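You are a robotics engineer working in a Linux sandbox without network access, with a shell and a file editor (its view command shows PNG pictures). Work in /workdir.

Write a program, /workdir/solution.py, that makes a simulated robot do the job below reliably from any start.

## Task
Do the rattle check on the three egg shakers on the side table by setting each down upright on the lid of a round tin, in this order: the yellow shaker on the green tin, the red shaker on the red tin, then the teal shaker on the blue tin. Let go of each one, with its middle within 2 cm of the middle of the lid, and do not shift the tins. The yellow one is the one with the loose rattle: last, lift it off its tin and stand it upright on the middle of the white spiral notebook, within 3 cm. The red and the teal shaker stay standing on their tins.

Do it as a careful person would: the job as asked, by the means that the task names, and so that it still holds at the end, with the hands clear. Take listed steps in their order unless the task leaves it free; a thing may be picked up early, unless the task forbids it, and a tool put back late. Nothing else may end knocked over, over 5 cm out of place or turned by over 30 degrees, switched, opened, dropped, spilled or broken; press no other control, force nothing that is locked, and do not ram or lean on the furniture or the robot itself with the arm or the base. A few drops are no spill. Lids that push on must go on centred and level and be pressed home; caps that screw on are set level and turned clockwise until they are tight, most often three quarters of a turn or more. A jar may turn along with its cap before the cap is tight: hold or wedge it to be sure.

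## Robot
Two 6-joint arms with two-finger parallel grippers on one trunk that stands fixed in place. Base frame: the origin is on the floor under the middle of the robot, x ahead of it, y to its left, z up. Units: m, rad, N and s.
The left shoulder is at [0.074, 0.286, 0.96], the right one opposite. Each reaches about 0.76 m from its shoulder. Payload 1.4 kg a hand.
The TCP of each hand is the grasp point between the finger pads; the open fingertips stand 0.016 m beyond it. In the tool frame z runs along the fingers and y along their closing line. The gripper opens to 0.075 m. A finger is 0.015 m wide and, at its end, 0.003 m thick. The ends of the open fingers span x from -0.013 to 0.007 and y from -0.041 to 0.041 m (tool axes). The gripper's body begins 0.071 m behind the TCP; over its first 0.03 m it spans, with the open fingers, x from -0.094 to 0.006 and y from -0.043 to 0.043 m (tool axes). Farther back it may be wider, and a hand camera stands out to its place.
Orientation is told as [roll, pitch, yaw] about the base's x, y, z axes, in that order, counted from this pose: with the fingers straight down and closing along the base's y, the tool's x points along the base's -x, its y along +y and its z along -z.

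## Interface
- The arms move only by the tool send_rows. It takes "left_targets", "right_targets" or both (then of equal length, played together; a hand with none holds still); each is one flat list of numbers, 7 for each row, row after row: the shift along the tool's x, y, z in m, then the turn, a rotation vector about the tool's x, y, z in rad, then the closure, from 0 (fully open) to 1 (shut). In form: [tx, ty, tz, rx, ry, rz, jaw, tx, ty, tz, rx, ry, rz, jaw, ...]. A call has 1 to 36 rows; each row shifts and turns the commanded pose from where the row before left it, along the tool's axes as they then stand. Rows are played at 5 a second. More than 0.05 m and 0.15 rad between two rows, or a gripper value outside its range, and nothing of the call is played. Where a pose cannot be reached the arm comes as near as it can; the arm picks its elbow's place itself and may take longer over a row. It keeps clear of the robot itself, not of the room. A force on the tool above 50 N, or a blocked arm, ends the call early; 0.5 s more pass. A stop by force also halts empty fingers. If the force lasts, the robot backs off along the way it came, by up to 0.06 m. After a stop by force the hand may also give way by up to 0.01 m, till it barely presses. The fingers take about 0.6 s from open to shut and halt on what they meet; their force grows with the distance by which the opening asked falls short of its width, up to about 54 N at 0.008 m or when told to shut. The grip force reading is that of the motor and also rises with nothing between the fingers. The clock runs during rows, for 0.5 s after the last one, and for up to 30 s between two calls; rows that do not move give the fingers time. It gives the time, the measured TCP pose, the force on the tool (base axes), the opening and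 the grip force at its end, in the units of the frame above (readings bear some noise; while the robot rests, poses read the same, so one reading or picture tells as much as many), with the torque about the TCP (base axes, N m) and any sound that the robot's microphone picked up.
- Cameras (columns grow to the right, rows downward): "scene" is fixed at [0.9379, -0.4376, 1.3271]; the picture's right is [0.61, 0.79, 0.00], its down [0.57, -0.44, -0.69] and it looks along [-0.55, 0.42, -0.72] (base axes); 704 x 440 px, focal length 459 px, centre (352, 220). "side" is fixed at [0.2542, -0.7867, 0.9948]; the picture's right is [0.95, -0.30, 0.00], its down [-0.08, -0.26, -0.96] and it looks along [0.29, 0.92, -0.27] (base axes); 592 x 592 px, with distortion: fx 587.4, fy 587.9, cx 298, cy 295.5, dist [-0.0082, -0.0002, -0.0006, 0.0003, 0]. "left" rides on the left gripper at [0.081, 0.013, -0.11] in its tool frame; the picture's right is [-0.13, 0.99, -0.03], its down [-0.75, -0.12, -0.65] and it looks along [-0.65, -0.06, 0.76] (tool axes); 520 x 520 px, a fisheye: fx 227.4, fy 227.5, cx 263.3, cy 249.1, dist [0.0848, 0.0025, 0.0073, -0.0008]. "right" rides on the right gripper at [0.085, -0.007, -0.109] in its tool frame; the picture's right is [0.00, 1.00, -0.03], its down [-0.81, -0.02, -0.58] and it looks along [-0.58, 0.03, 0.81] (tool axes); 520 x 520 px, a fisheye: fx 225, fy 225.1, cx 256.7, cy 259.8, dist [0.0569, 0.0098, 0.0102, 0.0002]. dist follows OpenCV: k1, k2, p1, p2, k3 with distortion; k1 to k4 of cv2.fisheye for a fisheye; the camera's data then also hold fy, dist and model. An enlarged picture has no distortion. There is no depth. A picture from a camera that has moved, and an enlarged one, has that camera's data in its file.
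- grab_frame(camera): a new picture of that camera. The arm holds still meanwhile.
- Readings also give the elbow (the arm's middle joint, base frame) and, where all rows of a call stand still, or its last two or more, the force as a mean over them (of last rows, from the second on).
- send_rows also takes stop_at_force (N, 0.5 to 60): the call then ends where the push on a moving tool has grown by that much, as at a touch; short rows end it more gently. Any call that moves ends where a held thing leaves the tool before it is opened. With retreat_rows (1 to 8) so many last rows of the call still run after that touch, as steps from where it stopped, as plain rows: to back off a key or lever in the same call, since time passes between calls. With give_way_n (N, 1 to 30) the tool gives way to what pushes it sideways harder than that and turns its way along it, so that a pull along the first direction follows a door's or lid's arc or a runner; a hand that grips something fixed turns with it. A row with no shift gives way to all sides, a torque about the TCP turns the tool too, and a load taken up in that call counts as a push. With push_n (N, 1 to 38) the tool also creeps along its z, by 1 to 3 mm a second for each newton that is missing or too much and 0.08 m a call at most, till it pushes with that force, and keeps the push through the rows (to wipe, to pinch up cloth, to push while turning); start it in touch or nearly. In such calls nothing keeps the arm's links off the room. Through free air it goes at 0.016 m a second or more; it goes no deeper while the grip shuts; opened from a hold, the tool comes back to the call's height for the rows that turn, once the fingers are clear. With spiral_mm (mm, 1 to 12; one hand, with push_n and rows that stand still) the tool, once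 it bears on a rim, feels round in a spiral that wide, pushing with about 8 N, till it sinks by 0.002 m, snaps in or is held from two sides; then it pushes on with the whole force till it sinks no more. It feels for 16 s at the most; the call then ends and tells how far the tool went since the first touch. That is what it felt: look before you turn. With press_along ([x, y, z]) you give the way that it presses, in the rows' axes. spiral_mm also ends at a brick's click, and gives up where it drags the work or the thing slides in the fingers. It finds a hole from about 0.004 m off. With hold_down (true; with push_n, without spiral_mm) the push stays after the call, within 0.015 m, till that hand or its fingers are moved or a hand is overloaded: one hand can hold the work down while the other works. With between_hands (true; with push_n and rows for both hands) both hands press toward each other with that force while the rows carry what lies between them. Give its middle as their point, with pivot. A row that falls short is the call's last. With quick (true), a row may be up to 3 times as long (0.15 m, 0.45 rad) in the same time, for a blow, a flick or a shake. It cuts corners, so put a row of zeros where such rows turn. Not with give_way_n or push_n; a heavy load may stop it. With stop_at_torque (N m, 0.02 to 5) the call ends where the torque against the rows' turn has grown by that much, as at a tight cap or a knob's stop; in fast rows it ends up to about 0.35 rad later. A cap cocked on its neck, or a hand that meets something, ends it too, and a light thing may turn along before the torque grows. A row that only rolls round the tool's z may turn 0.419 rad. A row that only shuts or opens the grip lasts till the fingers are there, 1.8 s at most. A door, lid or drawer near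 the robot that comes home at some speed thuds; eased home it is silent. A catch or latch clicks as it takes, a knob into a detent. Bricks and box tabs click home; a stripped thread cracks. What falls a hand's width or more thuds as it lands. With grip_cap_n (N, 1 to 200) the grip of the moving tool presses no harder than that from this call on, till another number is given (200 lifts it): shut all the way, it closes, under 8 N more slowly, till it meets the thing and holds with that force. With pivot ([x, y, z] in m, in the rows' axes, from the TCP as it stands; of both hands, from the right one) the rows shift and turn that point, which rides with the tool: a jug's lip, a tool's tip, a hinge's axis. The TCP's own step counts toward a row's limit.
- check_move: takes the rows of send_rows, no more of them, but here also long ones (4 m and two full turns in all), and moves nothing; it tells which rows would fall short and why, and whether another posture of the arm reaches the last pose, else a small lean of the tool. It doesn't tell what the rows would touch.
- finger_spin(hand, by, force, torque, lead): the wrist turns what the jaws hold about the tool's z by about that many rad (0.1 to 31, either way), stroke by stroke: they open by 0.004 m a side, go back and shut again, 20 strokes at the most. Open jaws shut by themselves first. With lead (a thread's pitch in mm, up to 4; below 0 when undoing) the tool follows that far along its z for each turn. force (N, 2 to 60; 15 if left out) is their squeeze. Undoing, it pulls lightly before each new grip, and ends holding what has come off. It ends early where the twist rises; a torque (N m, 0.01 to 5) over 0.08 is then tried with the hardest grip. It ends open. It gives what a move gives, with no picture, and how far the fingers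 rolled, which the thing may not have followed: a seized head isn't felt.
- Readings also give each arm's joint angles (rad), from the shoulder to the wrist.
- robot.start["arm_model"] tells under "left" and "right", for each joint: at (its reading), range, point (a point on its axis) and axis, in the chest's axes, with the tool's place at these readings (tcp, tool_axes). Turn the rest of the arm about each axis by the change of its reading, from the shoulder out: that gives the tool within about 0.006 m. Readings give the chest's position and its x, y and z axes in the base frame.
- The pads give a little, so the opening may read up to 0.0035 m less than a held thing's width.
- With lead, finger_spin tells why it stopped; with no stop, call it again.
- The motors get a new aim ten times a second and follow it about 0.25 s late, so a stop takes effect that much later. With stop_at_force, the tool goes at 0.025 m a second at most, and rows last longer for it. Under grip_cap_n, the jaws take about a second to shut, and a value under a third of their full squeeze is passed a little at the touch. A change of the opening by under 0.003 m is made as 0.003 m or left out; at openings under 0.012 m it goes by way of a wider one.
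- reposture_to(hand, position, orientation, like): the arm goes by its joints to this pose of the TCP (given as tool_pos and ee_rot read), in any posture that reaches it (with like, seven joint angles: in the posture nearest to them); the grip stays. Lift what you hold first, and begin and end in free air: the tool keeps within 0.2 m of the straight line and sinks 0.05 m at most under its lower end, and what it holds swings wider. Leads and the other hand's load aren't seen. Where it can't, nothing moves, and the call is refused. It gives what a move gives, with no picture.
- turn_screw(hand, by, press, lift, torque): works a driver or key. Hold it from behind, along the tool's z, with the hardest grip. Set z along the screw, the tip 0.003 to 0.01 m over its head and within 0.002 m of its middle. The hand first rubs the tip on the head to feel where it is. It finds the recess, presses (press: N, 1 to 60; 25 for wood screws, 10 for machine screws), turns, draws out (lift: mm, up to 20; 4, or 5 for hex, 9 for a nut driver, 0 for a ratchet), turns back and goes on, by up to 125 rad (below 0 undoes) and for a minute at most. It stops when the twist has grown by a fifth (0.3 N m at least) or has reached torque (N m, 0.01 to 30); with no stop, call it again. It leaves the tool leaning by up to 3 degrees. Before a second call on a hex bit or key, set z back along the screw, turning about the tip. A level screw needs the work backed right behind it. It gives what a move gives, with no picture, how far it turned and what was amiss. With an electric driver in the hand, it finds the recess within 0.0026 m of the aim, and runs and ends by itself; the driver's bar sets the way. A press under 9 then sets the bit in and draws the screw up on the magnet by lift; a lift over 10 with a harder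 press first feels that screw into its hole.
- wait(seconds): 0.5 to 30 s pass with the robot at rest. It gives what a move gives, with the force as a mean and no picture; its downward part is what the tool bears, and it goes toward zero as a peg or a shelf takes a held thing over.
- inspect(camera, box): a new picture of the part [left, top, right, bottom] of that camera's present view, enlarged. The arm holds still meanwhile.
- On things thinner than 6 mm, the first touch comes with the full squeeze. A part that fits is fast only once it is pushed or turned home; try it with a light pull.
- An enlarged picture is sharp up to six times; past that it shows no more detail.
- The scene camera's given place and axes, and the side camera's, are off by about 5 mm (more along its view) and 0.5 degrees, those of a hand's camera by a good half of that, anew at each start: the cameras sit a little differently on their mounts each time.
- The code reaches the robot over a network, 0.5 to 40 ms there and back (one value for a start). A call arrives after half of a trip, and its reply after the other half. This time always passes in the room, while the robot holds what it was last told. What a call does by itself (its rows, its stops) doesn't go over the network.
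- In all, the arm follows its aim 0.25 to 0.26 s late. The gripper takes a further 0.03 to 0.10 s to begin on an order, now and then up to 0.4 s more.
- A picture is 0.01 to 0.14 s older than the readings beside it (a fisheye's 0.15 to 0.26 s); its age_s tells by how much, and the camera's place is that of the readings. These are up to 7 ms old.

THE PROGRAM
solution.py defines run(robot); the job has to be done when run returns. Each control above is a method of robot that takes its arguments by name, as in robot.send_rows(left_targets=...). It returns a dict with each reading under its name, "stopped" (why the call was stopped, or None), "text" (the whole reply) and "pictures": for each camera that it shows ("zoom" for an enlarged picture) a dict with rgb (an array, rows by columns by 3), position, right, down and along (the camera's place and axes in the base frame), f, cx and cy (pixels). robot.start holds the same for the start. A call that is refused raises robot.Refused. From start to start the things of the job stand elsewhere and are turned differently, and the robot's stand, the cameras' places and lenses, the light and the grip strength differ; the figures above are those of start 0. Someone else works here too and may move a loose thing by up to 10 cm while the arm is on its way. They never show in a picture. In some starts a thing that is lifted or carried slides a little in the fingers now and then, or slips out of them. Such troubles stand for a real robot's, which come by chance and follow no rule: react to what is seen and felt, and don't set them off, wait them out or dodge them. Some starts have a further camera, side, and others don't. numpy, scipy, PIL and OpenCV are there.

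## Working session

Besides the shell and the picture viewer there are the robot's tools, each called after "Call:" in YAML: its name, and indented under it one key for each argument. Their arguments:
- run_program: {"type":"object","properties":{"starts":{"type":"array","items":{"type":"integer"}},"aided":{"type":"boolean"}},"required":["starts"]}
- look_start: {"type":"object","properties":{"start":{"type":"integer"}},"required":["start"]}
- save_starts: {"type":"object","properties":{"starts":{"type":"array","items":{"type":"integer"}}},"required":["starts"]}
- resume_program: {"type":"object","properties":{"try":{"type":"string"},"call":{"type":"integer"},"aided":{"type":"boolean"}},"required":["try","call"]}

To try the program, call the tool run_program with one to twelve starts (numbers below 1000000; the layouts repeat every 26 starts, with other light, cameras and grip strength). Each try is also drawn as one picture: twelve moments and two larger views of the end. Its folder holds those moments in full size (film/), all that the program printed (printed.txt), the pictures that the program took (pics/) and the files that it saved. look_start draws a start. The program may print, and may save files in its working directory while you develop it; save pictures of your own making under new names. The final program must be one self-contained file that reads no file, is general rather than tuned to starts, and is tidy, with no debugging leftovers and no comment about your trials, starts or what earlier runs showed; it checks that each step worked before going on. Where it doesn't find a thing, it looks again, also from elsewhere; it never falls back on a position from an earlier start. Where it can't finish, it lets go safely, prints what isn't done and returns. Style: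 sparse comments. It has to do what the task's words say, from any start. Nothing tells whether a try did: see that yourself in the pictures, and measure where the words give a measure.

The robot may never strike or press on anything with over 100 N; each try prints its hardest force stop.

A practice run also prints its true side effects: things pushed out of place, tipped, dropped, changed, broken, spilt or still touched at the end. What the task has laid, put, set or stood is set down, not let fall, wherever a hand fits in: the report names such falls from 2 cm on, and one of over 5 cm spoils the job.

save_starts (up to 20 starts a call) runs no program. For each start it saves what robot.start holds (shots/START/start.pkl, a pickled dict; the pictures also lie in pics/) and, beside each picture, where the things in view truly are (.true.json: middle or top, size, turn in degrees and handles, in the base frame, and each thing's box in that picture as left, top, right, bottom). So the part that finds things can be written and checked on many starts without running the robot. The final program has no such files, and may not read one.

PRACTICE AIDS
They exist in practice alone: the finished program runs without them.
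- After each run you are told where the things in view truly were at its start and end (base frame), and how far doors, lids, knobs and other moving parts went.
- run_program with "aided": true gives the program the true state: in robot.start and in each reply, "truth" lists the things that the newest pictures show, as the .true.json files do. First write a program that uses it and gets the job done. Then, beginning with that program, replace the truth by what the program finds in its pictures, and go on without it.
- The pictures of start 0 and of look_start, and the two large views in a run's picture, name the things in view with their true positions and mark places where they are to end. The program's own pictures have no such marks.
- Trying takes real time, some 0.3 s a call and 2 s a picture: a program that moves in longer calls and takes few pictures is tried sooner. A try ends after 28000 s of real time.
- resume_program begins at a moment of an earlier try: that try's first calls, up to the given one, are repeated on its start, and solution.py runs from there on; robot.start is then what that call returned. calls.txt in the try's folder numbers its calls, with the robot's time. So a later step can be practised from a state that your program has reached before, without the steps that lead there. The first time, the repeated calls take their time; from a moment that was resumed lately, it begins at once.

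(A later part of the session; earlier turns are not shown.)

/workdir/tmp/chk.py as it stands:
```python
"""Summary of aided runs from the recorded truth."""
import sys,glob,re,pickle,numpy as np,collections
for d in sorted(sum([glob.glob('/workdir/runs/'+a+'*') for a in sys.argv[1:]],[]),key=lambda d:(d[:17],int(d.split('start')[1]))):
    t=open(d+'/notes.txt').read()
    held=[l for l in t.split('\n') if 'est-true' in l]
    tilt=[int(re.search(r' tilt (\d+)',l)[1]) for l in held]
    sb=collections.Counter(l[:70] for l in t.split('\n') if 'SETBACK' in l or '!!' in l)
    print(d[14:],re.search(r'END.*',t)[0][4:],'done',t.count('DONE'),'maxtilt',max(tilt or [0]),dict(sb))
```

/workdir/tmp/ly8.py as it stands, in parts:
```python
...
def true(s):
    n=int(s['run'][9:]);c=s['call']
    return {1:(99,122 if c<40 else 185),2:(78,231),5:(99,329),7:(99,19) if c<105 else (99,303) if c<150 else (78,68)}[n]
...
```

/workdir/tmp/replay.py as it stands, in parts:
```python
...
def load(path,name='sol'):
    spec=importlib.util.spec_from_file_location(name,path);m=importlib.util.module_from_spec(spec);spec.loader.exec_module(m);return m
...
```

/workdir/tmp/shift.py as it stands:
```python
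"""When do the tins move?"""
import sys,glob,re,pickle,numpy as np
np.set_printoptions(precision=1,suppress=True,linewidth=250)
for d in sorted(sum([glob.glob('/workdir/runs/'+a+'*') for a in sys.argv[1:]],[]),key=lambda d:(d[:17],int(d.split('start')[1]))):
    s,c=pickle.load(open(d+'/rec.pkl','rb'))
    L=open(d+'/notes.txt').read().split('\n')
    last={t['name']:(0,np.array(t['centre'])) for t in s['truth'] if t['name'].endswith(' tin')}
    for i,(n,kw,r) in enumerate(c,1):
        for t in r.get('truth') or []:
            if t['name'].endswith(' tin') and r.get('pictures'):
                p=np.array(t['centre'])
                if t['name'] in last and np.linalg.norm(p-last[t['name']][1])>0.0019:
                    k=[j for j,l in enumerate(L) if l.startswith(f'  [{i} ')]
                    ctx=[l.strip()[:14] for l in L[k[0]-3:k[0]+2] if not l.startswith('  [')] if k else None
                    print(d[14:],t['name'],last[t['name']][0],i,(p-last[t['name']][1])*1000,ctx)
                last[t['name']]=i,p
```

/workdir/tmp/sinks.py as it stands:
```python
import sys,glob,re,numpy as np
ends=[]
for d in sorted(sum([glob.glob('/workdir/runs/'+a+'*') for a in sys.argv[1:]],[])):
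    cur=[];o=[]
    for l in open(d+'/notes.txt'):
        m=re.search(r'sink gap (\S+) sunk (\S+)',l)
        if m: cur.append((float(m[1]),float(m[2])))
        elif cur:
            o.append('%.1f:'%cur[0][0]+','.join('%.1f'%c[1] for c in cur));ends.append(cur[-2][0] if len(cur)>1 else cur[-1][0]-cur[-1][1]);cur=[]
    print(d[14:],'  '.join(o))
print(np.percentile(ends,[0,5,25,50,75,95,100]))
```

```bash
cd /workdir && python3 - <<'E'
import json,glob,pickle,os
for s in sorted([int(d) for d in os.listdir('shots')],key=lambda s:(s%26,s)):
    f=glob.glob(f'/workdir/shots/{s}/pics/*scene.true.json')
    if not f: continue
    T=json.load(open(f[0]))
    T=T if isinstance(T,list) else T.get('things',T)
    print(s%26,s,[(t['name'][:4],t.get('centre') or t.get('middle')) for t in T if t['name'].endswith(' tin')])
E
python3 tmp/plans.py n 41 93 119 145 49 101 127 36 88 114 > tmp/p1.txt & python3 tmp/plans.py n 48 100 45 97 43 95 104 130 86 112 > tmp/p2.txt; wait; cat tmp/p1.txt tmp/p2.txt
```

```text
0 0 [('flux', [0.596, -0.127, 0.636]), ('tip ', [0.688, -0.215, 0.636]), ('fade', [0.684, -0.016, 0.636])]
0 26 [('flux', [0.596, -0.127, 0.636]), ('tip ', [0.688, -0.215, 0.636]), ('fade', [0.684, -0.016, 0.636])]
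0 104 [('flux', [0.596, -0.127, 0.636]), ('tip ', [0.688, -0.215, 0.636]), ('fade', [0.684, -0.016, 0.636])]
0 130 [('flux', [0.596, -0.127, 0.636]), ('tip ', [0.688, -0.215, 0.636]), ('fade', [0.684, -0.016, 0.636])]
1 1 [('flux', [0.509, 0.004, 0.577]), ('tip ', [0.603, -0.065, 0.577]), ('fade', [0.598, 0.117, 0.577])]
1 27 [('flux', [0.509, 0.004, 0.577]), ('tip ', [0.603, -0.065, 0.577]), ('fade', [0.598, 0.117, 0.577])]
2 2 [('flux', [0.531, 0.037, 0.612]), ('tip ', [0.649, -0.04, 0.612]), ('fade', [0.614, 0.143, 0.612])]
2 28 [('flux', [0.531, 0.037, 0.612]), ('tip ', [0.649, -0.04, 0.612]), ('fade', [0.614, 0.143, 0.612])]
3 3 [('flux', [0.543, 0.066, 0.639]), ('tip ', [0.646, -0.035, 0.639]), ('fade', [0.625, 0.162, 0.639])]
3 29 [('flux', [0.543, 0.066, 0.639]), ('tip ', [0.646, -0.035, 0.639]), ('fade', [0.625, 0.162, 0.639])]
4 4 [('flux', [0.498, 0.131, 0.637]), ('tip ', [0.584, 0.016, 0.637]), ('fade', [0.638, 0.206, 0.637])]
4 30 [('flux', [0.498, 0.131, 0.637]), ('tip ', [0.584, 0.016, 0.637]), ('fade', [0.638, 0.206, 0.637])]
5 5 [('flux', [0.561, -0.023, 0.572]), ('tip ', [0.649, -0.073, 0.572]), ('fade', [0.626, 0.086, 0.572])]
5 31 [('flux', [0.561, -0.023, 0.572]), ('tip ', [0.649, -0.073, 0.572]), ('fade', [0.626, 0.086, 0.572])]
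6 6 [('flux', [0.409, -0.107, 0.619]), ('tip ', [0.361, -0.226, 0.619]), ('fade', [0.495, -0.16, 0.619])]
6 32 [('flux', [0.409, -0.107, 0.619]), ('tip ', [0.361, -0.226, 0.619]), ('fade', [0.495, -0.16, 0.619])]
7 7 [('flux', [0.593, 0.006, 0.619]), ('tip ', [0.694, -0.093, 0.619]), ('fade', [0.677, 0.111, 0.619])]
7 33 [('flux', [0.593, 0.006, 0.619]), ('tip ', [0.694, -0.093, 0.619]), ('fade', [0.677, 0.111, 0.619])]
8 8 [('flux', [0.564, 0.021, 0.571]), ('tip ', [0.665, -0.046, 0.571]), ('fade', [0.688, 0.085, 0.571])]
8 34 [('flux', [0.564, 0.021, 0.571]), ('tip ', [0.665, -0.046, 0.571]), ('fade', [0.688, 0.085, 0.571])]
8 86 [('flux', [0.564, 0.021, 0.571]), ('tip ', [0.665, -0.046, 0.571]), ('fade', [0.688, 0.085, 0.571])]
8 112 [('flux', [0.564, 0.021, 0.571]), ('tip ', [0.665, -0.046, 0.571]), ('fade', [0.688, 0.085, 0.571])]
10 10 [('flux', [0.616, -0.065, 0.604]), ('tip ', [0.678, -0.144, 0.604]), ('fade', [0.697, -0.014, 0.604])]
10 36 [('flux', [0.616, -0.065, 0.604]), ('tip ', [0.678, -0.144, 0.604]), ('fade', [0.697, -0.014, 0.604])]
10 88 [('flux', [0.616, -0.065, 0.604]), ('tip ', [0.678, -0.144, 0.604]), ('fade', [0.697, -0.014, 0.604])]
10 114 [('flux', [0.616, -0.065, 0.604]), ('tip ', [0.678, -0.144, 0.604]), ('fade', [0.697, -0.014, 0.604])]
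11 11 [('flux', [0.557, 0.008, 0.624]), ('tip ', [0.679, -0.098, 0.624]), ('fade', [0.645, 0.105, 0.624])]
12 12 [('flux', [0.545, 0.001, 0.635]), ('tip ', [0.686, 0.017, 0.635]), ('fade', [0.658, 0.091, 0.635])]
13 13 [('flux', [0.504, -0.032, 0.65]), ('tip ', [0.65, -0.049, 0.65]), ('fade', [0.612, 0.072, 0.65])]
14 14 [('flux', [0.565, 0.031, 0.581]), ('tip ', [0.621, -0.081, 0.581]), ('fade', [0.687, 0.086, 0.581])]
15 15 [('flux', [0.65, -0.093, 0.63]), ('tip ', [0.724, -0.204, 0.63]), ('fade', [0.71, 0.014, 0.63])]
15 41 [('flux', [0.65, -0.093, 0.63]), ('tip ', [0.724, -0.204, 0.63]), ('fade', [0.71, 0.014, 0.63])]
15 93 [('flux', [0.65, -0.093, 0.63]), ('tip ', [0.724, -0.204, 0.63]), ('fade', [0.71, 0.014, 0.63])]
15 119 [('flux', [0.65, -0.093, 0.63]), ('tip ', [0.724, -0.204, 0.63]), ('fade', [0.71, 0.014, 0.63])]
15 145 [('flux', [0.65, -0.093, 0.63]), ('tip ', [0.724, -0.204, 0.63]), ('fade', [0.71, 0.014, 0.63])]
16 16 [('flux', [0.534, -0.022, 0.554]), ('tip ', [0.661, -0.09, 0.554]), ('fade', [0.641, 0.074, 0.554])]
17 17 [('flux', [0.54, 0.0, 0.569]), ('tip ', [0.681, -0.04, 0.569]), ('fade', [0.65, 0.069, 0.569])]
17 43 [('flux', [0.54, 0.0, 0.569]), ('tip ', [0.681, -0.04, 0.569]), ('fade', [0.65, 0.069, 0.569])]
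17 95 [('flux', [0.54, 0.0, 0.569]), ('tip ', [0.681, -0.04, 0.569]), ('fade', [0.65, 0.069, 0.569])]
18 18 [('flux', [0.13, 0.636, 0.546]), ('tip ', [0.272, 0.52, 0.546]), ('fade', [0.262, 0.694, 0.546])]
19 19 [('flux', [0.555, 0.1, 0.62]), ('tip ', [0.681, 0.03, 0.62]), ('fade', [0.664, 0.172, 0.62])]
19 45 [('flux', [0.555, 0.1, 0.62]), ('tip ', [0.681, 0.03, 0.62]), ('fade', [0.664, 0.172, 0.62])]
19 97 [('flux', [0.555, 0.1, 0.62]), ('tip ', [0.681, 0.03, 0.62]), ('fade', [0.664, 0.172, 0.62])]
20 20 [('flux', [0.532, -0.129, 0.56]), ('tip ', [0.633, -0.194, 0.56]), ('fade', [0.629, -0.028, 0.56])]
21 21 [('flux', [0.554, -0.026, 0.629]), ('tip ', [0.656, -0.118, 0.629]), ('fade', [0.661, 0.089, 0.629])]
22 22 [('flux', [0.581, -0.033, 0.57]), ('tip ', [0.593, -0.138, 0.57]), ('fade', [0.668, -0.002, 0.57])]
22 48 [('flux', [0.581, -0.033, 0.57]), ('tip ', [0.593, -0.138, 0.57]), ('fade', [0.668, -0.002, 0.57])]
22 100 [('flux', [0.581, -0.033, 0.57]), ('tip ', [0.593, -0.138, 0.57]), ('fade', [0.668, -0.002, 0.57])]
23 23 [('flux', [0.643, -0.104, 0.623]), ('tip ', [0.738, -0.133, 0.623]), ('fade', [0.705, 0.029, 0.623])]
23 49 [('flux', [0.643, -0.104, 0.623]), ('tip ', [0.738, -0.133, 0.623]), ('fade', [0.705, 0.029, 0.623])]
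23 101 [('flux', [0.643, -0.104, 0.623]), ('tip ', [0.738, -0.133, 0.623]), ('fade', [0.705, 0.029, 0.623])]
23 127 [('flux', [0.643, -0.104, 0.623]), ('tip ', [0.738, -0.133, 0.623]), ('fade', [0.705, 0.029, 0.623])]
24 24 [('flux', [0.566, -0.096, 0.564]), ('tip ', [0.667, -0.174, 0.564]), ('fade', [0.642, -0.046, 0.564])]
25 25 [('flux', [0.513, 0.091, 0.619]), ('tip ', [0.643, 0.01, 0.619]), ('fade', [0.597, 0.204, 0.619])]
41  [r [0.0] 36>36 0s r0/2] [r [0.4] 48>48 0s r0/2] [l [6.6] 52>55 0s r0/2] [r [0.0] 36>36 0s r0/0/2]
93  [r [0.0] 38>38 0s r0/2] [r [1.0] 46>49 0s r0/2] [l [8.6,18.3] 50>56 1s r0/2] [r [0.0] 38>38 0s r0/0/2]
119  [r [0.0] 38>38 0s r0/2] [r [0.8] 46>49 0s r0/2] [l [8.3,17.4] 52>55 1s r0/2] [r [0.1] 38>38 0s r0/0/2]
145  [r [0.0] 38>38 0s r0/2] [r [0.9] 46>49 0s r0/2] [l [8.4,18.9] 50>56 1s r0/2] [r [0.1] 38>38 0s r0/0/2]
49  [r [0.0] 36>36 0s r0/2] [r [6.4] 52>55 0s r0/1] [l [3.9] 50>56 0s r0/0/2] [r [0.1] 36>36 0s r0/0/2]
101  [r [0.0] 36>36 0s r0/2] [r [6.2] 50>53 0s r0/1] [l [3.8] 48>54 0s r0/0/2] [r [0.1] 36>36 0s r0/0/2]
127  [r [0.0] 36>36 0s r0/2] [r [7.0] 48>54 0s r0/1] [l [3.8] 48>54 0s r0/0/2] [r [0.1] 36>36 0s r0/0/2]
36  [r [0.0] 32>32 0s r0/2] [r [0.0] 40>40 0s r0/2] [l [7.9] 52>58 0s r0/0/2] [r [0.1] 32>32 0s r0/0/2]
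88  [r [0.0] 32>32 0s r0/2] [r [0.1] 42>42 0s r0/2] [l [9.4,17.5] 52>58 1s r0/0/2] [r [0.1] 32>32 0s r0/0/2]
114  [r [0.0] 32>32 0s r0/2] [r [0.0] 40>40 0s r0/2] [l [9.4,17.6] 52>58 1s r0/0/2] [r [0.1] 32>32 0s r0/0/2]
48  [r [0.0] 32>32 0s r0/2] [r [0.0] 32>32 0s r0/2] [l [3.8] 48>51 0s r0/0/2] [r [0.3] 30>30 0s r0/0/2]
100  [r [0.0] 32>32 0s r0/2] [r [0.0] 32>32 0s r0/2] [l [3.1] 48>51 0s r0/0/2] [r [0.3] 30>30 0s r0/0/2]
45  [l [0.0] 32>32 0s r0/2] [r [5.2] 50>56 0s r0/0/1] [l [1.3] 44>47 0s r0/0/2] [l [0.1] 30>30 0s r0/2]
97  [l [0.0] 32>32 0s r0/2] [r [4.2] 48>54 0s r0/0/2] [l [1.6] 44>47 0s r0/0/2] [l [0.1] 30>30 0s r0/2]
43  [r [0.0] 32>32 0s r0/2] [r [2.8] 48>51 0s r0/2] [l [0.1] 42>42 0s r0/0/2] [r [0.4] 30>30 0s r0/0/2]
95  [r [0.0] 32>32 0s r0/2] [r [2.9] 48>51 0s r0/2] [l [0.1] 42>42 0s r0/0/2] [r [0.3] 30>30 0s r0/0/2]
104  [r [0.0] 32>32 0s r0/2] [r [0.0] 40>40 0s r0/2] [l [4.2] 48>54 0s r0/2] [r [0.1] 32>32 0s r0/0/2]
130  [r [0.0] 32>32 0s r0/2] [r [0.0] 40>40 0s r0/2] [r [3.5] 44>50 0s r0/0/2] [r [0.0] 32>32 0s r0/2]
86  [l [0.0] 32>32 0s r0/0/2] [r [1.8] 48>51 0s r0/0/2] [l [4.4] 48>54 0s r0/0/2] [l [0.4] 30>30 0s r0/2]
112  [l [0.0] 32>32 0s r0/0/2] [r [2.3] 48>51 0s r0/0/1] [l [3.9] 50>53 0s r0/0/2] [l [0.4] 30>30 0s r0/2]
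```

Call:
run_program:
  starts: [74,41,93,49,101,88,114,48,100,45,130,86]
  aided: true

```text
start 74: the program ran to its end; ended at 192 s after 157 calls; force stops 0; side effects: none; picture: runs/022_start74/film.png
truly, at the start (base frame, m): egg shaker middle [0.448, -0.115, 0.586], turned -23.0 degrees; flux tin middle [0.581, -0.033, 0.57], turned -56.0 degrees; egg shaker middle [0.575, -0.242, 0.586], turned -48.0 degrees; tip cleaner tin middle [0.593, -0.138, 0.57], turned -108.0 degrees; egg shaker middle [0.523, 0.12, 0.586], turned -115.0 degrees; fader grease tin middle [0.668, -0.002, 0.57], turned -45.0 degrees; spiral notebook middle [0.403, 0.028, 0.565], turned -51.0 degrees; booth microphone plug latch middle [0.68, -0.357, 0.58], turned to -0.0 degrees (shut 0.0, open 11.0); booth microphone plug middle [0.677, -0.364, 0.568], turned -19.0 degrees
truly, at the end (base frame, m): egg shaker middle [0.408, 0.018, 0.598], turned -9.0 degrees; flux tin middle [0.581, -0.033, 0.57], turned -56.0 degrees; egg shaker middle [0.591, -0.138, 0.608], turned -40.0 degrees; tip cleaner tin middle [0.593, -0.138, 0.57], turned -108.0 degrees; egg shaker middle [0.655, 0.001, 0.608], turned -139.0 degrees; fader grease tin middle [0.668, -0.002, 0.57], turned -45.0 degrees; spiral notebook middle [0.403, 0.028, 0.565], turned -51.0 degrees
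truly, parts that move: booth microphone plug latch turns from 0 (shut) to 11 (open) degrees: -0 at the start, -0 to -0 on the way, -0 at the end

start 41: the program ran to its end; ended at 133 s after 105 calls; force stops 0; side effects: none; picture: runs/022_start41/film.png
truly, at the start (base frame, m): egg shaker middle [0.571, -0.168, 0.648], turned 173.0 degrees; flux tin middle [0.65, -0.093, 0.63], turned -174.0 degrees; egg shaker middle [0.675, -0.302, 0.648], turned -13.0 degrees; tip cleaner tin middle [0.724, -0.204, 0.63], turned -85.0 degrees; egg shaker middle [0.597, 0.135, 0.648], turned -44.0 degrees; fader grease tin middle [0.71, 0.014, 0.63], turned 18.0 degrees; spiral notebook middle [0.466, 0.027, 0.625], turned -44.0 degrees
truly, at the end (base frame, m): egg shaker middle [0.463, 0.022, 0.661], turned -162.0 degrees; flux tin middle [0.651, -0.093, 0.63], turned -174.0 degrees; egg shaker middle [0.722, -0.205, 0.672], turned -3.0 degrees; tip cleaner tin middle [0.724, -0.204, 0.63], turned -85.0 degrees; egg shaker middle [0.696, 0.02, 0.672], turned -49.0 degrees; fader grease tin middle [0.712, 0.013, 0.63], turned 18.0 degrees; spiral notebook middle [0.466, 0.027, 0.625], turned -44.0 degrees
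truly, parts that move: booth microphone plug latch turns from 0 (shut) to 11 (open) degrees: -0 at the start, -0 to -0 on the way, -0 at the end

start 93: the program ran to its end; ended at 140 s after 114 calls; force stops 0; side effects: none; picture: runs/022_start93/film.png
truly, at the start (base frame, m): egg shaker middle [0.571, -0.168, 0.648], turned 173.0 degrees; flux tin middle [0.65, -0.093, 0.63], turned -174.0 degrees; egg shaker middle [0.675, -0.302, 0.648], turned -13.0 degrees; tip cleaner tin middle [0.724, -0.204, 0.63], turned -85.0 degrees; egg shaker middle [0.597, 0.135, 0.648], turned -44.0 degrees; fader grease tin middle [0.71, 0.014, 0.63], turned 18.0 degrees; spiral notebook middle [0.466, 0.027, 0.625], turned -44.0 degrees
truly, at the end (base frame, m): egg shaker middle [0.464, 0.022, 0.661], turned -161.0 degrees; flux tin middle [0.651, -0.093, 0.63], turned -174.0 degrees; egg shaker middle [0.72, -0.204, 0.672], turned -3.0 degrees; tip cleaner tin middle [0.724, -0.204, 0.63], turned -85.0 degrees; egg shaker middle [0.696, 0.022, 0.672], turned -68.0 degrees; fader grease tin middle [0.71, 0.014, 0.63], turned 18.0 degrees; spiral notebook middle [0.466, 0.027, 0.625], turned -44.0 degrees
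truly, parts that move: booth microphone plug latch turns from 0 (shut) to 11 (open) degrees: -0 at the start, -0 to -0 on the way, -0 at the end

start 49: the program ran to its end; ended at 152 s after 115 calls; force stops 0; side effects: none; picture: runs/022_start49/film.png
truly, at the start (base frame, m): egg shaker middle [0.574, -0.133, 0.641], turned 39.0 degrees; flux tin middle [0.643, -0.104, 0.623], turned 97.0 degrees; egg shaker middle [0.69, -0.323, 0.641], turned 115.0 degrees; tip cleaner tin middle [0.738, -0.133, 0.623], turned 51.0 degrees; egg shaker middle [0.601, 0.082, 0.641], turned -113.0 degrees; fader grease tin middle [0.705, 0.029, 0.623], turned -127.0 degrees; spiral notebook middle [0.439, -0.023, 0.618], turned 122.0 degrees
truly, at the end (base frame, m): egg shaker middle [0.438, -0.025, 0.653], turned 53.0 degrees; flux tin middle [0.643, -0.104, 0.623], turned 97.0 degrees; egg shaker middle [0.727, -0.136, 0.663], turned 125.0 degrees; tip cleaner tin middle [0.738, -0.133, 0.623], turned 51.0 degrees; egg shaker middle [0.697, 0.033, 0.663], turned -114.0 degrees; fader grease tin middle [0.705, 0.029, 0.623], turned -127.0 degrees; spiral notebook middle [0.439, -0.023, 0.618], turned 122.0 degrees
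truly, parts that move: booth microphone plug latch turns from 0 (shut) to 11 (open) degrees: -0 at the start, -0 to -0 on the way, -0 at the end

start 101: the program ran to its end; ended at 140 s after 114 calls; force stops 0; side effects: none; picture: runs/022_start101/film.png
truly, at the start (base frame, m): egg shaker middle [0.574, -0.133, 0.641], turned 39.0 degrees; flux tin middle [0.643, -0.104, 0.623], turned 97.0 degrees; egg shaker middle [0.69, -0.323, 0.641], turned 115.0 degrees; tip cleaner tin middle [0.738, -0.133, 0.623], turned 51.0 degrees; egg shaker middle [0.601, 0.082, 0.641], turned -113.0 degrees; fader grease tin middle [0.705, 0.029, 0.623], turned -127.0 degrees; spiral notebook middle [0.439, -0.023, 0.618], turned 122.0 degrees
truly, at the end (base frame, m): egg shaker middle [0.439, -0.021, 0.653], turned 59.0 degrees; flux tin middle [0.643, -0.104, 0.623], turned 97.0 degrees; egg shaker middle [0.732, -0.134, 0.663], turned 130.0 degrees; tip cleaner tin middle [0.738, -0.133, 0.623], turned 51.0 degrees; egg shaker middle [0.699, 0.034, 0.663], turned -118.0 degrees; fader grease tin middle [0.706, 0.029, 0.623], turned -127.0 degrees; spiral notebook middle [0.439, -0.023, 0.618], turned 122.0 degrees
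truly, parts that move: booth microphone plug latch turns from 0 (shut) to 11 (open) degrees: -0 at the start, -0 to -0 on the way, -0 at the end

start 88: the program ran to its end; ended at 147 s after 116 calls; force stops 0; side effects: none; picture: runs/022_start88/film.png
truly, at the start (base frame, m): egg shaker middle [0.509, -0.133, 0.622], turned -113.0 degrees; flux tin middle [0.616, -0.065, 0.604], turned -156.0 degrees; egg shaker middle [0.604, -0.308, 0.622], turned -100.0 degrees; tip cleaner tin middle [0.678, -0.144, 0.604], turned 11.0 degrees; egg shaker middle [0.564, 0.111, 0.622], turned -42.0 degrees; fader grease tin middle [0.697, -0.014, 0.604], turned 85.0 degrees; spiral notebook middle [0.427, -0.005, 0.599], turned -44.0 degrees
truly, at the end (base frame, m): egg shaker middle [0.426, -0.012, 0.634], turned -94.0 degrees; flux tin middle [0.616, -0.065, 0.604], turned -156.0 degrees; egg shaker middle [0.675, -0.143, 0.644], turned -85.0 degrees; tip cleaner tin middle [0.678, -0.144, 0.604], turned 11.0 degrees; egg shaker middle [0.685, -0.01, 0.644], turned -53.0 degrees; fader grease tin middle [0.697, -0.014, 0.604], turned 85.0 degrees; spiral notebook middle [0.427, -0.005, 0.599], turned -44.0 degrees
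truly, parts that move: booth microphone plug latch turns from 0 (shut) to 11 (open) degrees: -0 at the start, -0 to -0 on the way, -0 at the end

start 114: the program ran to its end; ended at 143 s after 113 calls; force stops 0; side effects: none; picture: runs/022_start114/film.png
truly, at the start (base frame, m): egg shaker middle [0.509, -0.133, 0.622], turned -113.0 degrees; flux tin middle [0.616, -0.065, 0.604], turned -156.0 degrees; egg shaker middle [0.604, -0.308, 0.622], turned -100.0 degrees; tip cleaner tin middle [0.678, -0.144, 0.604], turned 11.0 degrees; egg shaker middle [0.564, 0.111, 0.622], turned -42.0 degrees; fader grease tin middle [0.697, -0.014, 0.604], turned 85.0 degrees; spiral notebook middle [0.427, -0.005, 0.599], turned -44.0 degrees
truly, at the end (base frame, m): egg shaker middle [0.428, -0.011, 0.634], turned -95.0 degrees; flux tin middle [0.616, -0.065, 0.604], turned -156.0 degrees; egg shaker middle [0.676, -0.144, 0.644], turned -86.0 degrees; tip cleaner tin middle [0.678, -0.144, 0.604], turned 11.0 degrees; egg shaker middle [0.682, -0.008, 0.644], turned -52.0 degrees; fader grease tin middle [0.697, -0.014, 0.604], turned 85.0 degrees; spiral notebook middle [0.427, -0.005, 0.599], turned -44.0 degrees
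truly, parts that move: booth microphone plug latch turns from 0 (shut) to 11 (open) degrees: -0 at the start, -0 to -0 on the way, -0 at the end

start 48: the program ran to its end; ended at 143 s after 123 calls; force stops 0; side effects: none; picture: runs/022_start48/film.png
truly, at the start (base frame, m): egg shaker middle [0.448, -0.115, 0.586], turned -23.0 degrees; flux tin middle [0.581, -0.033, 0.57], turned -56.0 degrees; egg shaker middle [0.575, -0.242, 0.586], turned -48.0 degrees; tip cleaner tin middle [0.593, -0.138, 0.57], turned -108.0 degrees; egg shaker middle [0.523, 0.12, 0.586], turned -115.0 degrees; fader grease tin middle [0.668, -0.002, 0.57], turned -45.0 degrees; spiral notebook middle [0.403, 0.028, 0.565], turned -51.0 degrees; booth microphone plug middle [0.67, -0.351, 0.568], turned -37.0 degrees
truly, at the end (base frame, m): egg shaker middle [0.404, 0.021, 0.598], turned -2.0 degrees; flux tin middle [0.581, -0.033, 0.57], turned -56.0 degrees; egg shaker middle [0.59, -0.138, 0.608], turned -39.0 degrees; tip cleaner tin middle [0.593, -0.138, 0.57], turned -108.0 degrees; egg shaker middle [0.659, 0.002, 0.608], turned -130.0 degrees; fader grease tin middle [0.668, -0.002, 0.57], turned -45.0 degrees; spiral notebook middle [0.403, 0.028, 0.565], turned -51.0 degrees
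truly, parts that move: booth microphone plug latch turns from 0 (shut) to 11 (open) degrees: -0 at the start, -0 to -0 on the way, -0 at the end

start 100: the program ran to its end; ended at 163 s after 134 calls; force stops 0; side effects: none; picture: runs/022_start100/film.png
truly, at the start (base frame, m): egg shaker middle [0.448, -0.115, 0.586], turned -23.0 degrees; flux tin middle [0.581, -0.033, 0.57], turned -56.0 degrees; egg shaker middle [0.575, -0.242, 0.586], turned -48.0 degrees; tip cleaner tin middle [0.593, -0.138, 0.57], turned -108.0 degrees; egg shaker middle [0.523, 0.12, 0.586], turned -115.0 degrees; fader grease tin middle [0.668, -0.002, 0.57], turned -45.0 degrees; spiral notebook middle [0.403, 0.028, 0.565], turned -51.0 degrees; booth microphone plug latch middle [0.677, -0.339, 0.579], turned to -0.0 degrees (shut 0.0, open 11.0); booth microphone plug middle [0.672, -0.346, 0.568], turned -44.0 degrees
truly, at the end (base frame, m): egg shaker middle [0.407, 0.019, 0.598], turned -4.0 degrees; flux tin middle [0.581, -0.033, 0.57], turned -56.0 degrees; egg shaker middle [0.592, -0.138, 0.608], turned -39.0 degrees; tip cleaner tin middle [0.593, -0.138, 0.57], turned -108.0 degrees; egg shaker middle [0.657, 0.004, 0.608], turned -140.0 degrees; fader grease tin middle [0.668, -0.002, 0.57], turned -45.0 degrees; spiral notebook middle [0.403, 0.028, 0.565], turned -51.0 degrees
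truly, parts that move: booth microphone plug latch turns from 0 (shut) to 11 (open) degrees: -0 at the start, -0 to -0 on the way, -0 at the end

start 45: the program ran to its end; ended at 167 s after 131 calls; force stops 0; side effects: none; picture: runs/022_start45/film.png
truly, at the start (base frame, m): egg shaker middle [0.505, -0.076, 0.638], turned -177.0 degrees; flux tin middle [0.555, 0.1, 0.62], turned 115.0 degrees; egg shaker middle [0.67, -0.111, 0.638], turned -106.0 degrees; tip cleaner tin middle [0.681, 0.03, 0.62], turned -88.0 degrees; egg shaker middle [0.524, 0.235, 0.638], turned 8.0 degrees; fader grease tin middle [0.664, 0.172, 0.62], turned 120.0 degrees; spiral notebook middle [0.374, 0.135, 0.615], turned -43.0 degrees
truly, at the end (base frame, m): egg shaker middle [0.369, 0.137, 0.65], turned -166.0 degrees; flux tin middle [0.555, 0.1, 0.62], turned 115.0 degrees; egg shaker middle [0.672, 0.028, 0.661], turned -97.0 degrees; tip cleaner tin middle [0.681, 0.03, 0.62], turned -88.0 degrees; egg shaker middle [0.656, 0.171, 0.661], turned 17.0 degrees; fader grease tin middle [0.664, 0.172, 0.62], turned 120.0 degrees; spiral notebook middle [0.374, 0.135, 0.615], turned -43.0 degrees; booth microphone plug middle [0.729, -0.2, 0.636], turned -65.0 degrees; booth microphone plug latch middle [0.74, -0.195, 0.628], turned to -0.0 degrees (shut 0.0, open 11.0)
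truly, parts that move: booth microphone plug latch turns from 0 (shut) to 11 (open) degrees: -0 at the start, -0 to -0 on the way, -0 at the end

start 130: the program ran to its end; ended at 133 s after 111 calls; force stops 0; side effects: none; picture: runs/022_start130/film.png
truly, at the start (base frame, m): egg shaker middle [0.517, -0.203, 0.654], turned -44.0 degrees; flux tin middle [0.596, -0.127, 0.636], turned -66.0 degrees; egg shaker middle [0.604, -0.293, 0.654], turned -35.0 degrees; tip cleaner tin middle [0.688, -0.215, 0.636], turned -67.0 degrees; egg shaker middle [0.585, 0.084, 0.654], turned -47.0 degrees; fader grease tin middle [0.684, -0.016, 0.636], turned -35.0 degrees; spiral notebook middle [0.441, -0.042, 0.631], turned -43.0 degrees
truly, at the end (base frame, m): egg shaker middle [0.439, -0.042, 0.667], turned -24.0 degrees; flux tin middle [0.596, -0.127, 0.636], turned -66.0 degrees; egg shaker middle [0.688, -0.216, 0.678], turned -31.0 degrees; tip cleaner tin middle [0.688, -0.215, 0.636], turned -67.0 degrees; egg shaker middle [0.678, -0.013, 0.678], turned -58.0 degrees; fader grease tin middle [0.684, -0.016, 0.636], turned -35.0 degrees; spiral notebook middle [0.441, -0.042, 0.631], turned -43.0 degrees
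truly, parts that move: booth microphone plug latch turns from 0 (shut) to 11 (open) degrees: -0 at the start, -0 to -0 on the way, -0 at the end

start 86: the program ran to its end; ended at 153 s after 122 calls; force stops 0; side effects: none; picture: runs/022_start86/film.png
truly, at the start (base frame, m): egg shaker middle [0.464, -0.104, 0.587], turned -68.0 degrees; flux tin middle [0.564, 0.021, 0.571], turned -150.0 degrees; egg shaker middle [0.559, -0.145, 0.587], turned 169.0 degrees; tip cleaner tin middle [0.665, -0.046, 0.571], turned -160.0 degrees; egg shaker middle [0.53, 0.159, 0.587], turned -118.0 degrees; fader grease tin middle [0.688, 0.085, 0.571], turned -15.0 degrees; spiral notebook middle [0.385, 0.052, 0.566], turned -43.0 degrees; booth microphone plug middle [0.689, -0.222, 0.585], turned -34.0 degrees; phone charger middle [0.36, 0.427, 0.445], turned -43.0 degrees
truly, at the end (base frame, m): egg shaker middle [0.384, 0.052, 0.599], turned -59.0 degrees; flux tin middle [0.564, 0.021, 0.571], turned -150.0 degrees; egg shaker middle [0.656, -0.049, 0.608], turned 174.0 degrees; tip cleaner tin middle [0.665, -0.046, 0.571], turned -160.0 degrees; egg shaker middle [0.679, 0.087, 0.608], turned -114.0 degrees; fader grease tin middle [0.688, 0.085, 0.571], turned -15.0 degrees; spiral notebook middle [0.385, 0.052, 0.566], turned -43.0 degrees
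truly, parts that move: booth microphone plug latch turns from 0 (shut) to 11 (open) degrees: -0 at the start, -0 to -0 on the way, -0 at the end
```

```bash
cd /workdir && cp -r src tmp/src_v9 && python3 tmp/chk.py 022; python3 tmp/shift.py 022; python3 tmp/sinks.py 022 | cut -c1-220; python3 tmp/offs.py 022 | head -12; grep -E "SETBACK|found|PLAN|plans|!!|DONE" runs/022_start{74,100,45}/notes.txt | cut -c15-200
```

```text
022_start41 time 132.8 calls 105 cpu 23 done 4 maxtilt 2 {}
022_start45 time 167.1 calls 131 cpu 34 done 4 maxtilt 6 {'   !! replan [-0.0015]': 1, 'SETBACK the teal shaker is no longer as it was': 1}
022_start48 time 142.6 calls 123 cpu 22 done 4 maxtilt 3 {}
022_start49 time 152.4 calls 115 cpu 32 done 4 maxtilt 7 {}
022_start74 time 192.1 calls 157 cpu 37 done 4 maxtilt 7 {'   !! cut short stopped in row 6 (right hand): the held thing left the': 1, '   !! lag 0.0': 1, 'SETBACK the arm was stopped': 1, '   !! replan [-0.0033]': 1}
022_start86 time 153.1 calls 122 cpu 26 done 4 maxtilt 5 {}
022_start88 time 146.8 calls 116 cpu 28 done 4 maxtilt 8 {}
022_start93 time 139.9 calls 114 cpu 29 done 4 maxtilt 8 {}
022_start100 time 163.3 calls 134 cpu 33 done 4 maxtilt 6 {'SETBACK the yellow shaker is no longer as it was': 1, '   !! replan [-0.0038]': 1}
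022_start101 time 140.3 calls 114 cpu 22 done 4 maxtilt 9 {}
022_start114 time 143.3 calls 113 cpu 29 done 4 maxtilt 8 {}
022_start130 time 132.7 calls 111 cpu 23 done 4 maxtilt 6 {}
022_start41 fader grease tin 65 70 [ 2. -1.  0.] ['sink gap -0.5 ', 'sink gap -0.6 ', 'held 0.78 0.41', 'down [12.6 -5.']
022_start100 1.6:0.2,1.2  2.5:-0.4,2.2,0.1  1.3:0.3,0.1  2.6:0.5,0.4,0.3
022_start101 4.5:2.8,0.3,0.7  1.5:-0.1,0.1,0.2  4.7:5.3,-0.3  4.9:1.1,1.9,0.0,0.1
022_start114 1.8:2.0,-0.1  2.3:1.9,0.3  1.2:-0.1,0.1,0.2  1.8:0.8,1.1
022_start130 3.9:1.5,1.6,0.4  2.4:0.2,1.9  4.0:1.0,1.4,1.3  3.5:1.1,1.7,0.2
022_start41 2.8:1.6,0.9,0.2  0.6:-0.8,1.3  -0.5:0.1,0.2  1.8:0.6,0.5
022_start45 4.6:4.3,0.1,0.1  -0.4:0.2,0.4  0.7:-0.8,1.1  2.8:1.5,1.2,0.2
022_start48 3.7:0.8,2.7,0.3  2.1:1.4,0.2  2.5:1.3,0.1,0.0  3.2:1.0,0.2,0.1,0.6
022_start49 2.2:0.2,1.2,0.5  3.5:0.7,2.9,-0.3  1.8:1.1,0.4  3.1:2.1,0.2,0.0
022_start74 2.4:2.4,0.2  4.9:0.5,2.3,2.0  1.4:0.4,0.2  0.5:0.1,0.2  3.5:1.0,0.2,0.3,0.3
022_start86 3.7:1.7,1.9,0.1  3.8:4.6,-0.4  3.7:3.1,1.0,0.0  2.9:1.7,0.4,0.2
022_start88 2.6:0.2,2.8  3.0:1.8,0.6,0.0  3.5:0.8,0.3,1.8  2.4:0.9,0.4,0.5
022_start93 2.2:1.6,0.1,0.2  1.3:0.7,-0.1  0.6:0.2,1.0  2.8:1.6,0.9,0.0
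[-0.5   0.38  1.2   1.8   2.4   3.48  4.7 ]
022_start74  red    right planned    0 est  3.0 true 106.1 elbow 1.58  tilt 32 place tilt 32 [-4.1  0.   1. ] plans [np.float64(0.0)]
022_start41  teal   left  planned   14 est 13.6 true 17.5 elbow 0.48  tilt 52 place tilt 55 [-2.6  0.   5.5] plans [np.float64(7.5)]
022_start114 teal   left  planned   14 est 14.9 true 16.2 elbow 0.49  tilt 50 place tilt 59 [-2.3  0.   5.5] plans [np.float64(10.3), np.float64(17.3)]
022_start93  teal   left  planned   14 est 15.5 true 16.1 elbow 0.51  tilt 50 place tilt 56 [-2.5  0.   5.3] plans [np.float64(9.0), np.float64(18.5)]
022_start74  teal   left  planned   11 est 13.1 true 13.3 elbow 0.64  tilt 46 place tilt 49 [-5.3  0.   1.9] plans [np.float64(2.3)]
022_start88  teal   left  planned   11 est 11.4 true 12.6 elbow 0.49  tilt 54 place tilt 60 [-2.6  0.   5.8] plans [np.float64(10.6), np.float64(17.5)]
022_start100 teal   left  planned   11 est 10.8 true 12.5 elbow 0.63  tilt 46 place tilt 49 [-5.3  0.   1.9] plans [np.float64(2.4)]
022_start49  red    right planned   11 est 10.3 true 11.4 elbow 0.61  tilt 50 place tilt 56 [-2.3  0.   5.5] plans [np.float64(9.6), np.float64(17.7)]
022_start48  teal   left  planned    4 est  6.5 true  9.8 elbow 0.42  tilt 48 place tilt 51 [-1.9  0.   5.5] plans [np.float64(3.2)]
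022_start86  red    right planned    8 est  9.2 true  9.5 elbow 0.77  tilt 48 place tilt 51 [-5.3  0.   2.2] plans [np.float64(2.6)]
022_start45  red    right planned    8 est  9.6 true  9.2 elbow 0.52  tilt 50 place tilt 56 [-5.8  0.   2. ] plans [np.float64(5.0)]
022_start86  teal   left  planned    8 est  8.6 true  9.2 elbow 0.63  tilt 48 place tilt 54 [-5.3  0.   2.2] plans [np.float64(4.3)]
74/notes.txt:   plans [np.float64(0.0)]
74/notes.txt:PLAN yellow shaker green tin None [0. 0. 1.] right tilt 32 place tilt 32 [-4.1  0.   1.1]
74/notes.txt:DONE ('yellow shaker', 'green tin')
74/notes.txt:   plans [np.float64(0.0)]
74/notes.txt:PLAN red shaker red tin None [0. 0. 1.] right tilt 32 place tilt 32 [-4.1  0.   1. ]
74/notes.txt:   !! cut short stopped in row 6 (right hand): the held thing left the tool; the commanded pose is now the measured one ['w 6 (right hand): the held thing left the tool; the
74/notes.txt:   !! lag 0.0
74/notes.txt:SETBACK the arm was stopped
74/notes.txt:  [59 t67.6] found ts?,rs,rt,ys,gt?,bt,nn z147 off [-25.   3. -25.] dh-7.0 sc 0.971 0.981 | egg [0.573, -0.243, 0.586] tilt 0 est tilt 0 on table err [-17.6   8.2  -6.9] up 
74/notes.txt:   plans [np.float64(0.0)]
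74/notes.txt:PLAN red shaker red tin None [0. 0. 1.] right tilt 32 place tilt 32 [-4.1  0.   1. ]
74/notes.txt:DONE ('red shaker', 'red tin')
74/notes.txt:   plans [np.float64(2.3)]
74/notes.txt:PLAN teal shaker blue tin None [0. 0. 1.] left tilt 46 place tilt 49 [-5.3  0.   1.9]
74/notes.txt:   !! replan [-0.0033]
74/notes.txt:  [116 t140.5] found rs?,ts,ys,gt?,bt?,rt,nn z151 off [-17.  14. -26.] dh-7.8 sc 0.972 0.981 | egg [0.655, 0.001, 0.608] tilt 0 est tilt 0 on blue tin err [-14.1   7.5  -8. 
74/notes.txt:DONE ('teal shaker', 'blue tin')
74/notes.txt:   plans [np.float64(0.3)]
74/notes.txt:PLAN yellow shaker notebook None [0. 0. 1.] right tilt 30 place tilt 30 [-4.   0.   0.9]
74/notes.txt:DONE ('yellow shaker', 'notebook')
100/notes.txt:   plans [np.float64(0.0)]
100/notes.txt:PLAN yellow shaker green tin None [0. 0. 1.] right tilt 32 place tilt 32 [-4.1  0.   1. ]
100/notes.txt:SETBACK the yellow shaker is no longer as it was
100/notes.txt:  [6 t9.3] found rs,ts,ys,rt,bt,gt,nn z151 off [-16. -16. -23.] dh-3.4 sc 0.966 0.974 | egg [0.515, -0.123, 0.586] tilt 0 est tilt 0 on table err [-17.7   4.9  -3.3] up -0.
100/notes.txt:   plans [np.float64(0.0)]
100/notes.txt:PLAN yellow shaker green tin None [0. 0. 1.] right tilt 32 place tilt 32 [-4.1  0.   1. ]
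100/notes.txt:DONE ('yellow shaker', 'green tin')
100/notes.txt:   plans [np.float64(0.0)]
100/notes.txt:PLAN red shaker red tin None [0. 0. 1.] right tilt 32 place tilt 32 [-4.1  0.   1. ]
100/notes.txt:DONE ('red shaker', 'red tin')
100/notes.txt:   plans [np.float64(2.4)]
100/notes.txt:PLAN teal shaker blue tin None [0. 0. 1.] left tilt 46 place tilt 49 [-5.3  0.   1.9]
100/notes.txt:   !! replan [-0.0038]
100/notes.txt:  [94 t113.2] found ts,rs,ys,rt,gt?,bt,nn z151 off [-12.  14. -25.] dh-6.4 sc 0.974 0.979 | egg [0.657, 0.004, 0.608] tilt 0 est tilt 0 on blue tin err [-10.5   8.5  -6.6] 
100/notes.txt:DONE ('teal shaker', 'blue tin')
100/notes.txt:   plans [np.float64(0.2)]
100/notes.txt:PLAN yellow shaker notebook None [0. 0. 1.] right tilt 30 place tilt 30 [-4.   0.   0.9]
100/notes.txt:DONE ('yellow shaker', 'notebook')
45/notes.txt:   plans [np.float64(0.0)]
45/notes.txt:PLAN yellow shaker green tin None [0. 0. 1.] left tilt 32 place tilt 32 [-4.3  0.   0.7]
45/notes.txt:DONE ('yellow shaker', 'green tin')
45/notes.txt:   plans [np.float64(5.0)]
45/notes.txt:PLAN red shaker red tin None [0. 0. 1.] right tilt 50 place tilt 56 [-5.8  0.   2. ]
45/notes.txt:   !! replan [-0.0015]
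45/notes.txt:  [68 t81.8] found ys,rs,bt,ts,rt,gt?,nn z152 off [ -4.  -5. -18.] dh-0.9 sc 1.036 1.043 | egg [0.672, 0.028, 0.661] tilt 0 est tilt 0 on red tin err [-1.7  2.1 -0.9] up 23.
45/notes.txt:DONE ('red shaker', 'red tin')
45/notes.txt:   plans [np.float64(1.0)]
45/notes.txt:PLAN teal shaker blue tin None [0. 0. 1.] left tilt 46 place tilt 46 [-5.5  0.   1.6]
45/notes.txt:SETBACK the teal shaker is no longer as it was
45/notes.txt:  [75 t97.8] found bt,rs,ys,ts,rt?,gt?,nn z152 off [-3.  2. -2.] dh-1.3 sc 1.037 1.044 | egg [0.46, 0.289, 0.638] tilt 0 est tilt 0 on table err [-3.3  3.3 -1.3] up 0.0
45/notes.txt:   plans [np.float64(0.9)]
45/notes.txt:PLAN teal shaker blue tin None [0. 0. 1.] left tilt 46 place tilt 46 [-5.6  0.   1.6]
45/notes.txt:DONE ('teal shaker', 'blue tin')
45/notes.txt:   plans [np.float64(0.1)]
45/notes.txt:PLAN yellow shaker notebook None [0. 0. 1.] left tilt 32 place tilt 32 [-4.4  0.   0.6]
45/notes.txt:DONE ('yellow shaker', 'notebook')
```

```bash
cd /workdir && grep -B8 -A30 "cut short" runs/022_start74/notes.txt | cut -c1-200; cat tmp/why.py
```

```text
   take lack [17.2 -0.4 29. ] deg [-0.1  0.5  0.1]
  [37 t44.9] look ys,rs,rt? z34 off [-28.   3. -25.] dh-6.9 sc 0.970 0.981 | egg [0.575, -0.242, 0.586] tilt 0 up -0.0
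   take lack [4.4 0.5 6.7] deg [-0.2  0.2  0.2]
  [39 t46.3] look rs,ys,rt? z25 off [-28.   3. -25.] dh-6.9 sc 0.971 0.981 | egg [0.575, -0.242, 0.586] tilt 0 up -0.0
   take lack [-1.8  0.5  0.6] deg [-0.2 -0.   0.1]
   held 0.79 0.57 [-1.   0.3 -1.8] 0.0414
  [41 t50.2] look ys,rt? z26 off [-28.   3. -25.] dh-7.0 sc 0.971 0.981 | egg [0.575, -0.242, 0.586] tilt 0 up -0.0 est-true [-20.1   7.   -5.6] esttilt 0
   route 1.8 [array([ 0.555, -0.235,  0.062]), array([ 0.575, -0.129,  0.065]), array([ 0.575, -0.129,  0.065])]
   !! cut short stopped in row 6 (right hand): the held thing left the tool; the commanded pose is now the measured one ['w 6 (right hand): the held thing left the tool; the commanded pose is now the 
   !! lag 0.0
SETBACK the arm was stopped
   held 0.3 0.06 [ 5.8  2.2 -1.8] 0.0365
   held 0.25 0.0 [-11.7  -2.9 -16.2] 0.0365
   held 0.36 0.27 [12.4 -1.5 17.7] 0.0365
   held 0.28 -0.08 [-23.7   2.5 -23.3] 0.0365
   held 0.76 0.77 [11.6  0.2 22.4] 0.0365
  [44 t53.6] look ys,rt? z54 off [-27.   1. -25.] dh-7.2 sc 0.971 0.981 | egg [0.574, -0.237, 0.587] tilt 1 up 1.0 est-true [-18.5   8.   -6.7] esttilt 1
   route 1.9 [array([ 0.554, -0.23 ,  0.075]), array([ 0.555, -0.235,  0.075]), array([ 0.555, -0.235,  0.07 ])]
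   held 0.72 0.79 [11.4  0.1 22.9] 0.0365
  [46 t56.3] look ys,rt z64 off [-28.   3. -25.] dh-7.1 sc 0.971 0.981 | egg [0.571, -0.238, 0.596] tilt 1 up 10.0 est-true [-18.    7.7  -6. ] esttilt 1
   lower lack [  5.1  -3.8 -10.6] deg [ 0.4 -1.3 -0.5]
   held 0.68 0.81 [11.4  0.2 22.9] 0.0365
  [48 t57.6] look ys,rt z67 off [-27.   3. -25.] dh-7.1 sc 0.971 0.981 | egg [0.578, -0.24, 0.6] tilt 1 up 14.0 est-true [-17.5   8.   -6.5] esttilt 1
   lower lack [ -2.8  -2.2 -14.3] deg [ 0.3 -0.5 -0.3]
   sink gap 4.9 sunk 0.5 [ 0.5833 -0.2381  0.6345] [0.5 2.1 3.9]
   sink gap 4.4 sunk 2.3 [ 0.5824 -0.238   0.6322] [2.3 2.5 4.6]
   sink gap 2.1 sunk 2.0 [ 0.5813 -0.2382  0.6302] [4.  2.7 5.6]
   held 0.77 0.8 [11.6  0.1 22.2] 0.0365
  [54 t62.9] look ys,rt? z54 off [-27.   3. -25.] dh-7.0 sc 0.971 0.981 | egg [0.573, -0.242, 0.587] tilt 1 up 1.0 est-true [-18.1   7.6  -6.3] esttilt 1
   down [ 3.   0.3 -1.3] offset [ 0.  0. -0.]
   tips 36.4
  [56 t64.8] look rs,ys,rt? z54 off [-28.   2. -25.] dh-7.0 sc 0.971 0.981 | egg [0.573, -0.243, 0.586] tilt 0 up -0.0
   axis red shaker 2 tilt 0 heading 0 fit 0.72 flipped 0.00 upright 0.72
   book scene 0.7 [0.3875 0.0364]
   book right 0.0 None
  [59 t67.6] all ts?,rs,rt,ys,gt?,bt,nn z147 off [-25.   3. -25.] dh-7.0 sc 0.971 0.981 | egg [0.573, -0.243, 0.586] tilt 0 up -0.0
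  [59 t67.6] found ts?,rs,rt,ys,gt?,bt,nn z147 off [-25.   3. -25.] dh-7.0 sc 0.971 0.981 | egg [0.573, -0.243, 0.586] tilt 0 est tilt 0 on table err [-17.6   8.2  -6.9] up -0.0
   plans [np.float64(0.0)]
PLAN red shaker red tin None [0. 0. 1.] right tilt 32 place tilt 32 [-4.1  0.   1. ]
"""why.py run call_from call_to egg : replays and prints the outlines tried for the egg."""
import sys;sys.path.insert(0,'/workdir/tmp')
from replay import *
d='/workdir/runs/'+sys.argv[1];a,b=int(sys.argv[2]),int(sys.argv[3]);egg=sys.argv[4]+' shaker'
S=load(d+'/solution.py');S.NOSIDE=False;S.DROP=0;S.Recorder.close=lambda s:None
robot=Fake(d)
f0=S.World.find_axis
def fa(self,views,name):
    if robot.i>b: raise Done()
    if name==egg and robot.i>=a:
        for v in views:
            eye,axes=self.camera(v);print(robot.i,v.source)
            for seed in S.blob_seeds(v,egg):
                os_=[S.Outline(v,egg,seed,S.UP@axes,ax@axes) for ax in [*S.directions([90],range(0,180,45)),S.UP]]
                o=max(os_,key=lambda o:o.merit)
                if o.merit>0.5: print('   ',self.located(o).round(3),'sup %.2f match %.2f pur %.2f ring %.2f col %s clear %s likely %s ontable %s wood %.1f px %.2f'%(o.support,o.match,o.purity,o.ring,o.right_colour,o.clear,o.likely,self.on_table(o),o.wood_hue,o.pixel*1000))
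    return f0(self,views,name)
S.World.find_axis=fa
try: S.run(robot)
except Done: pass
```

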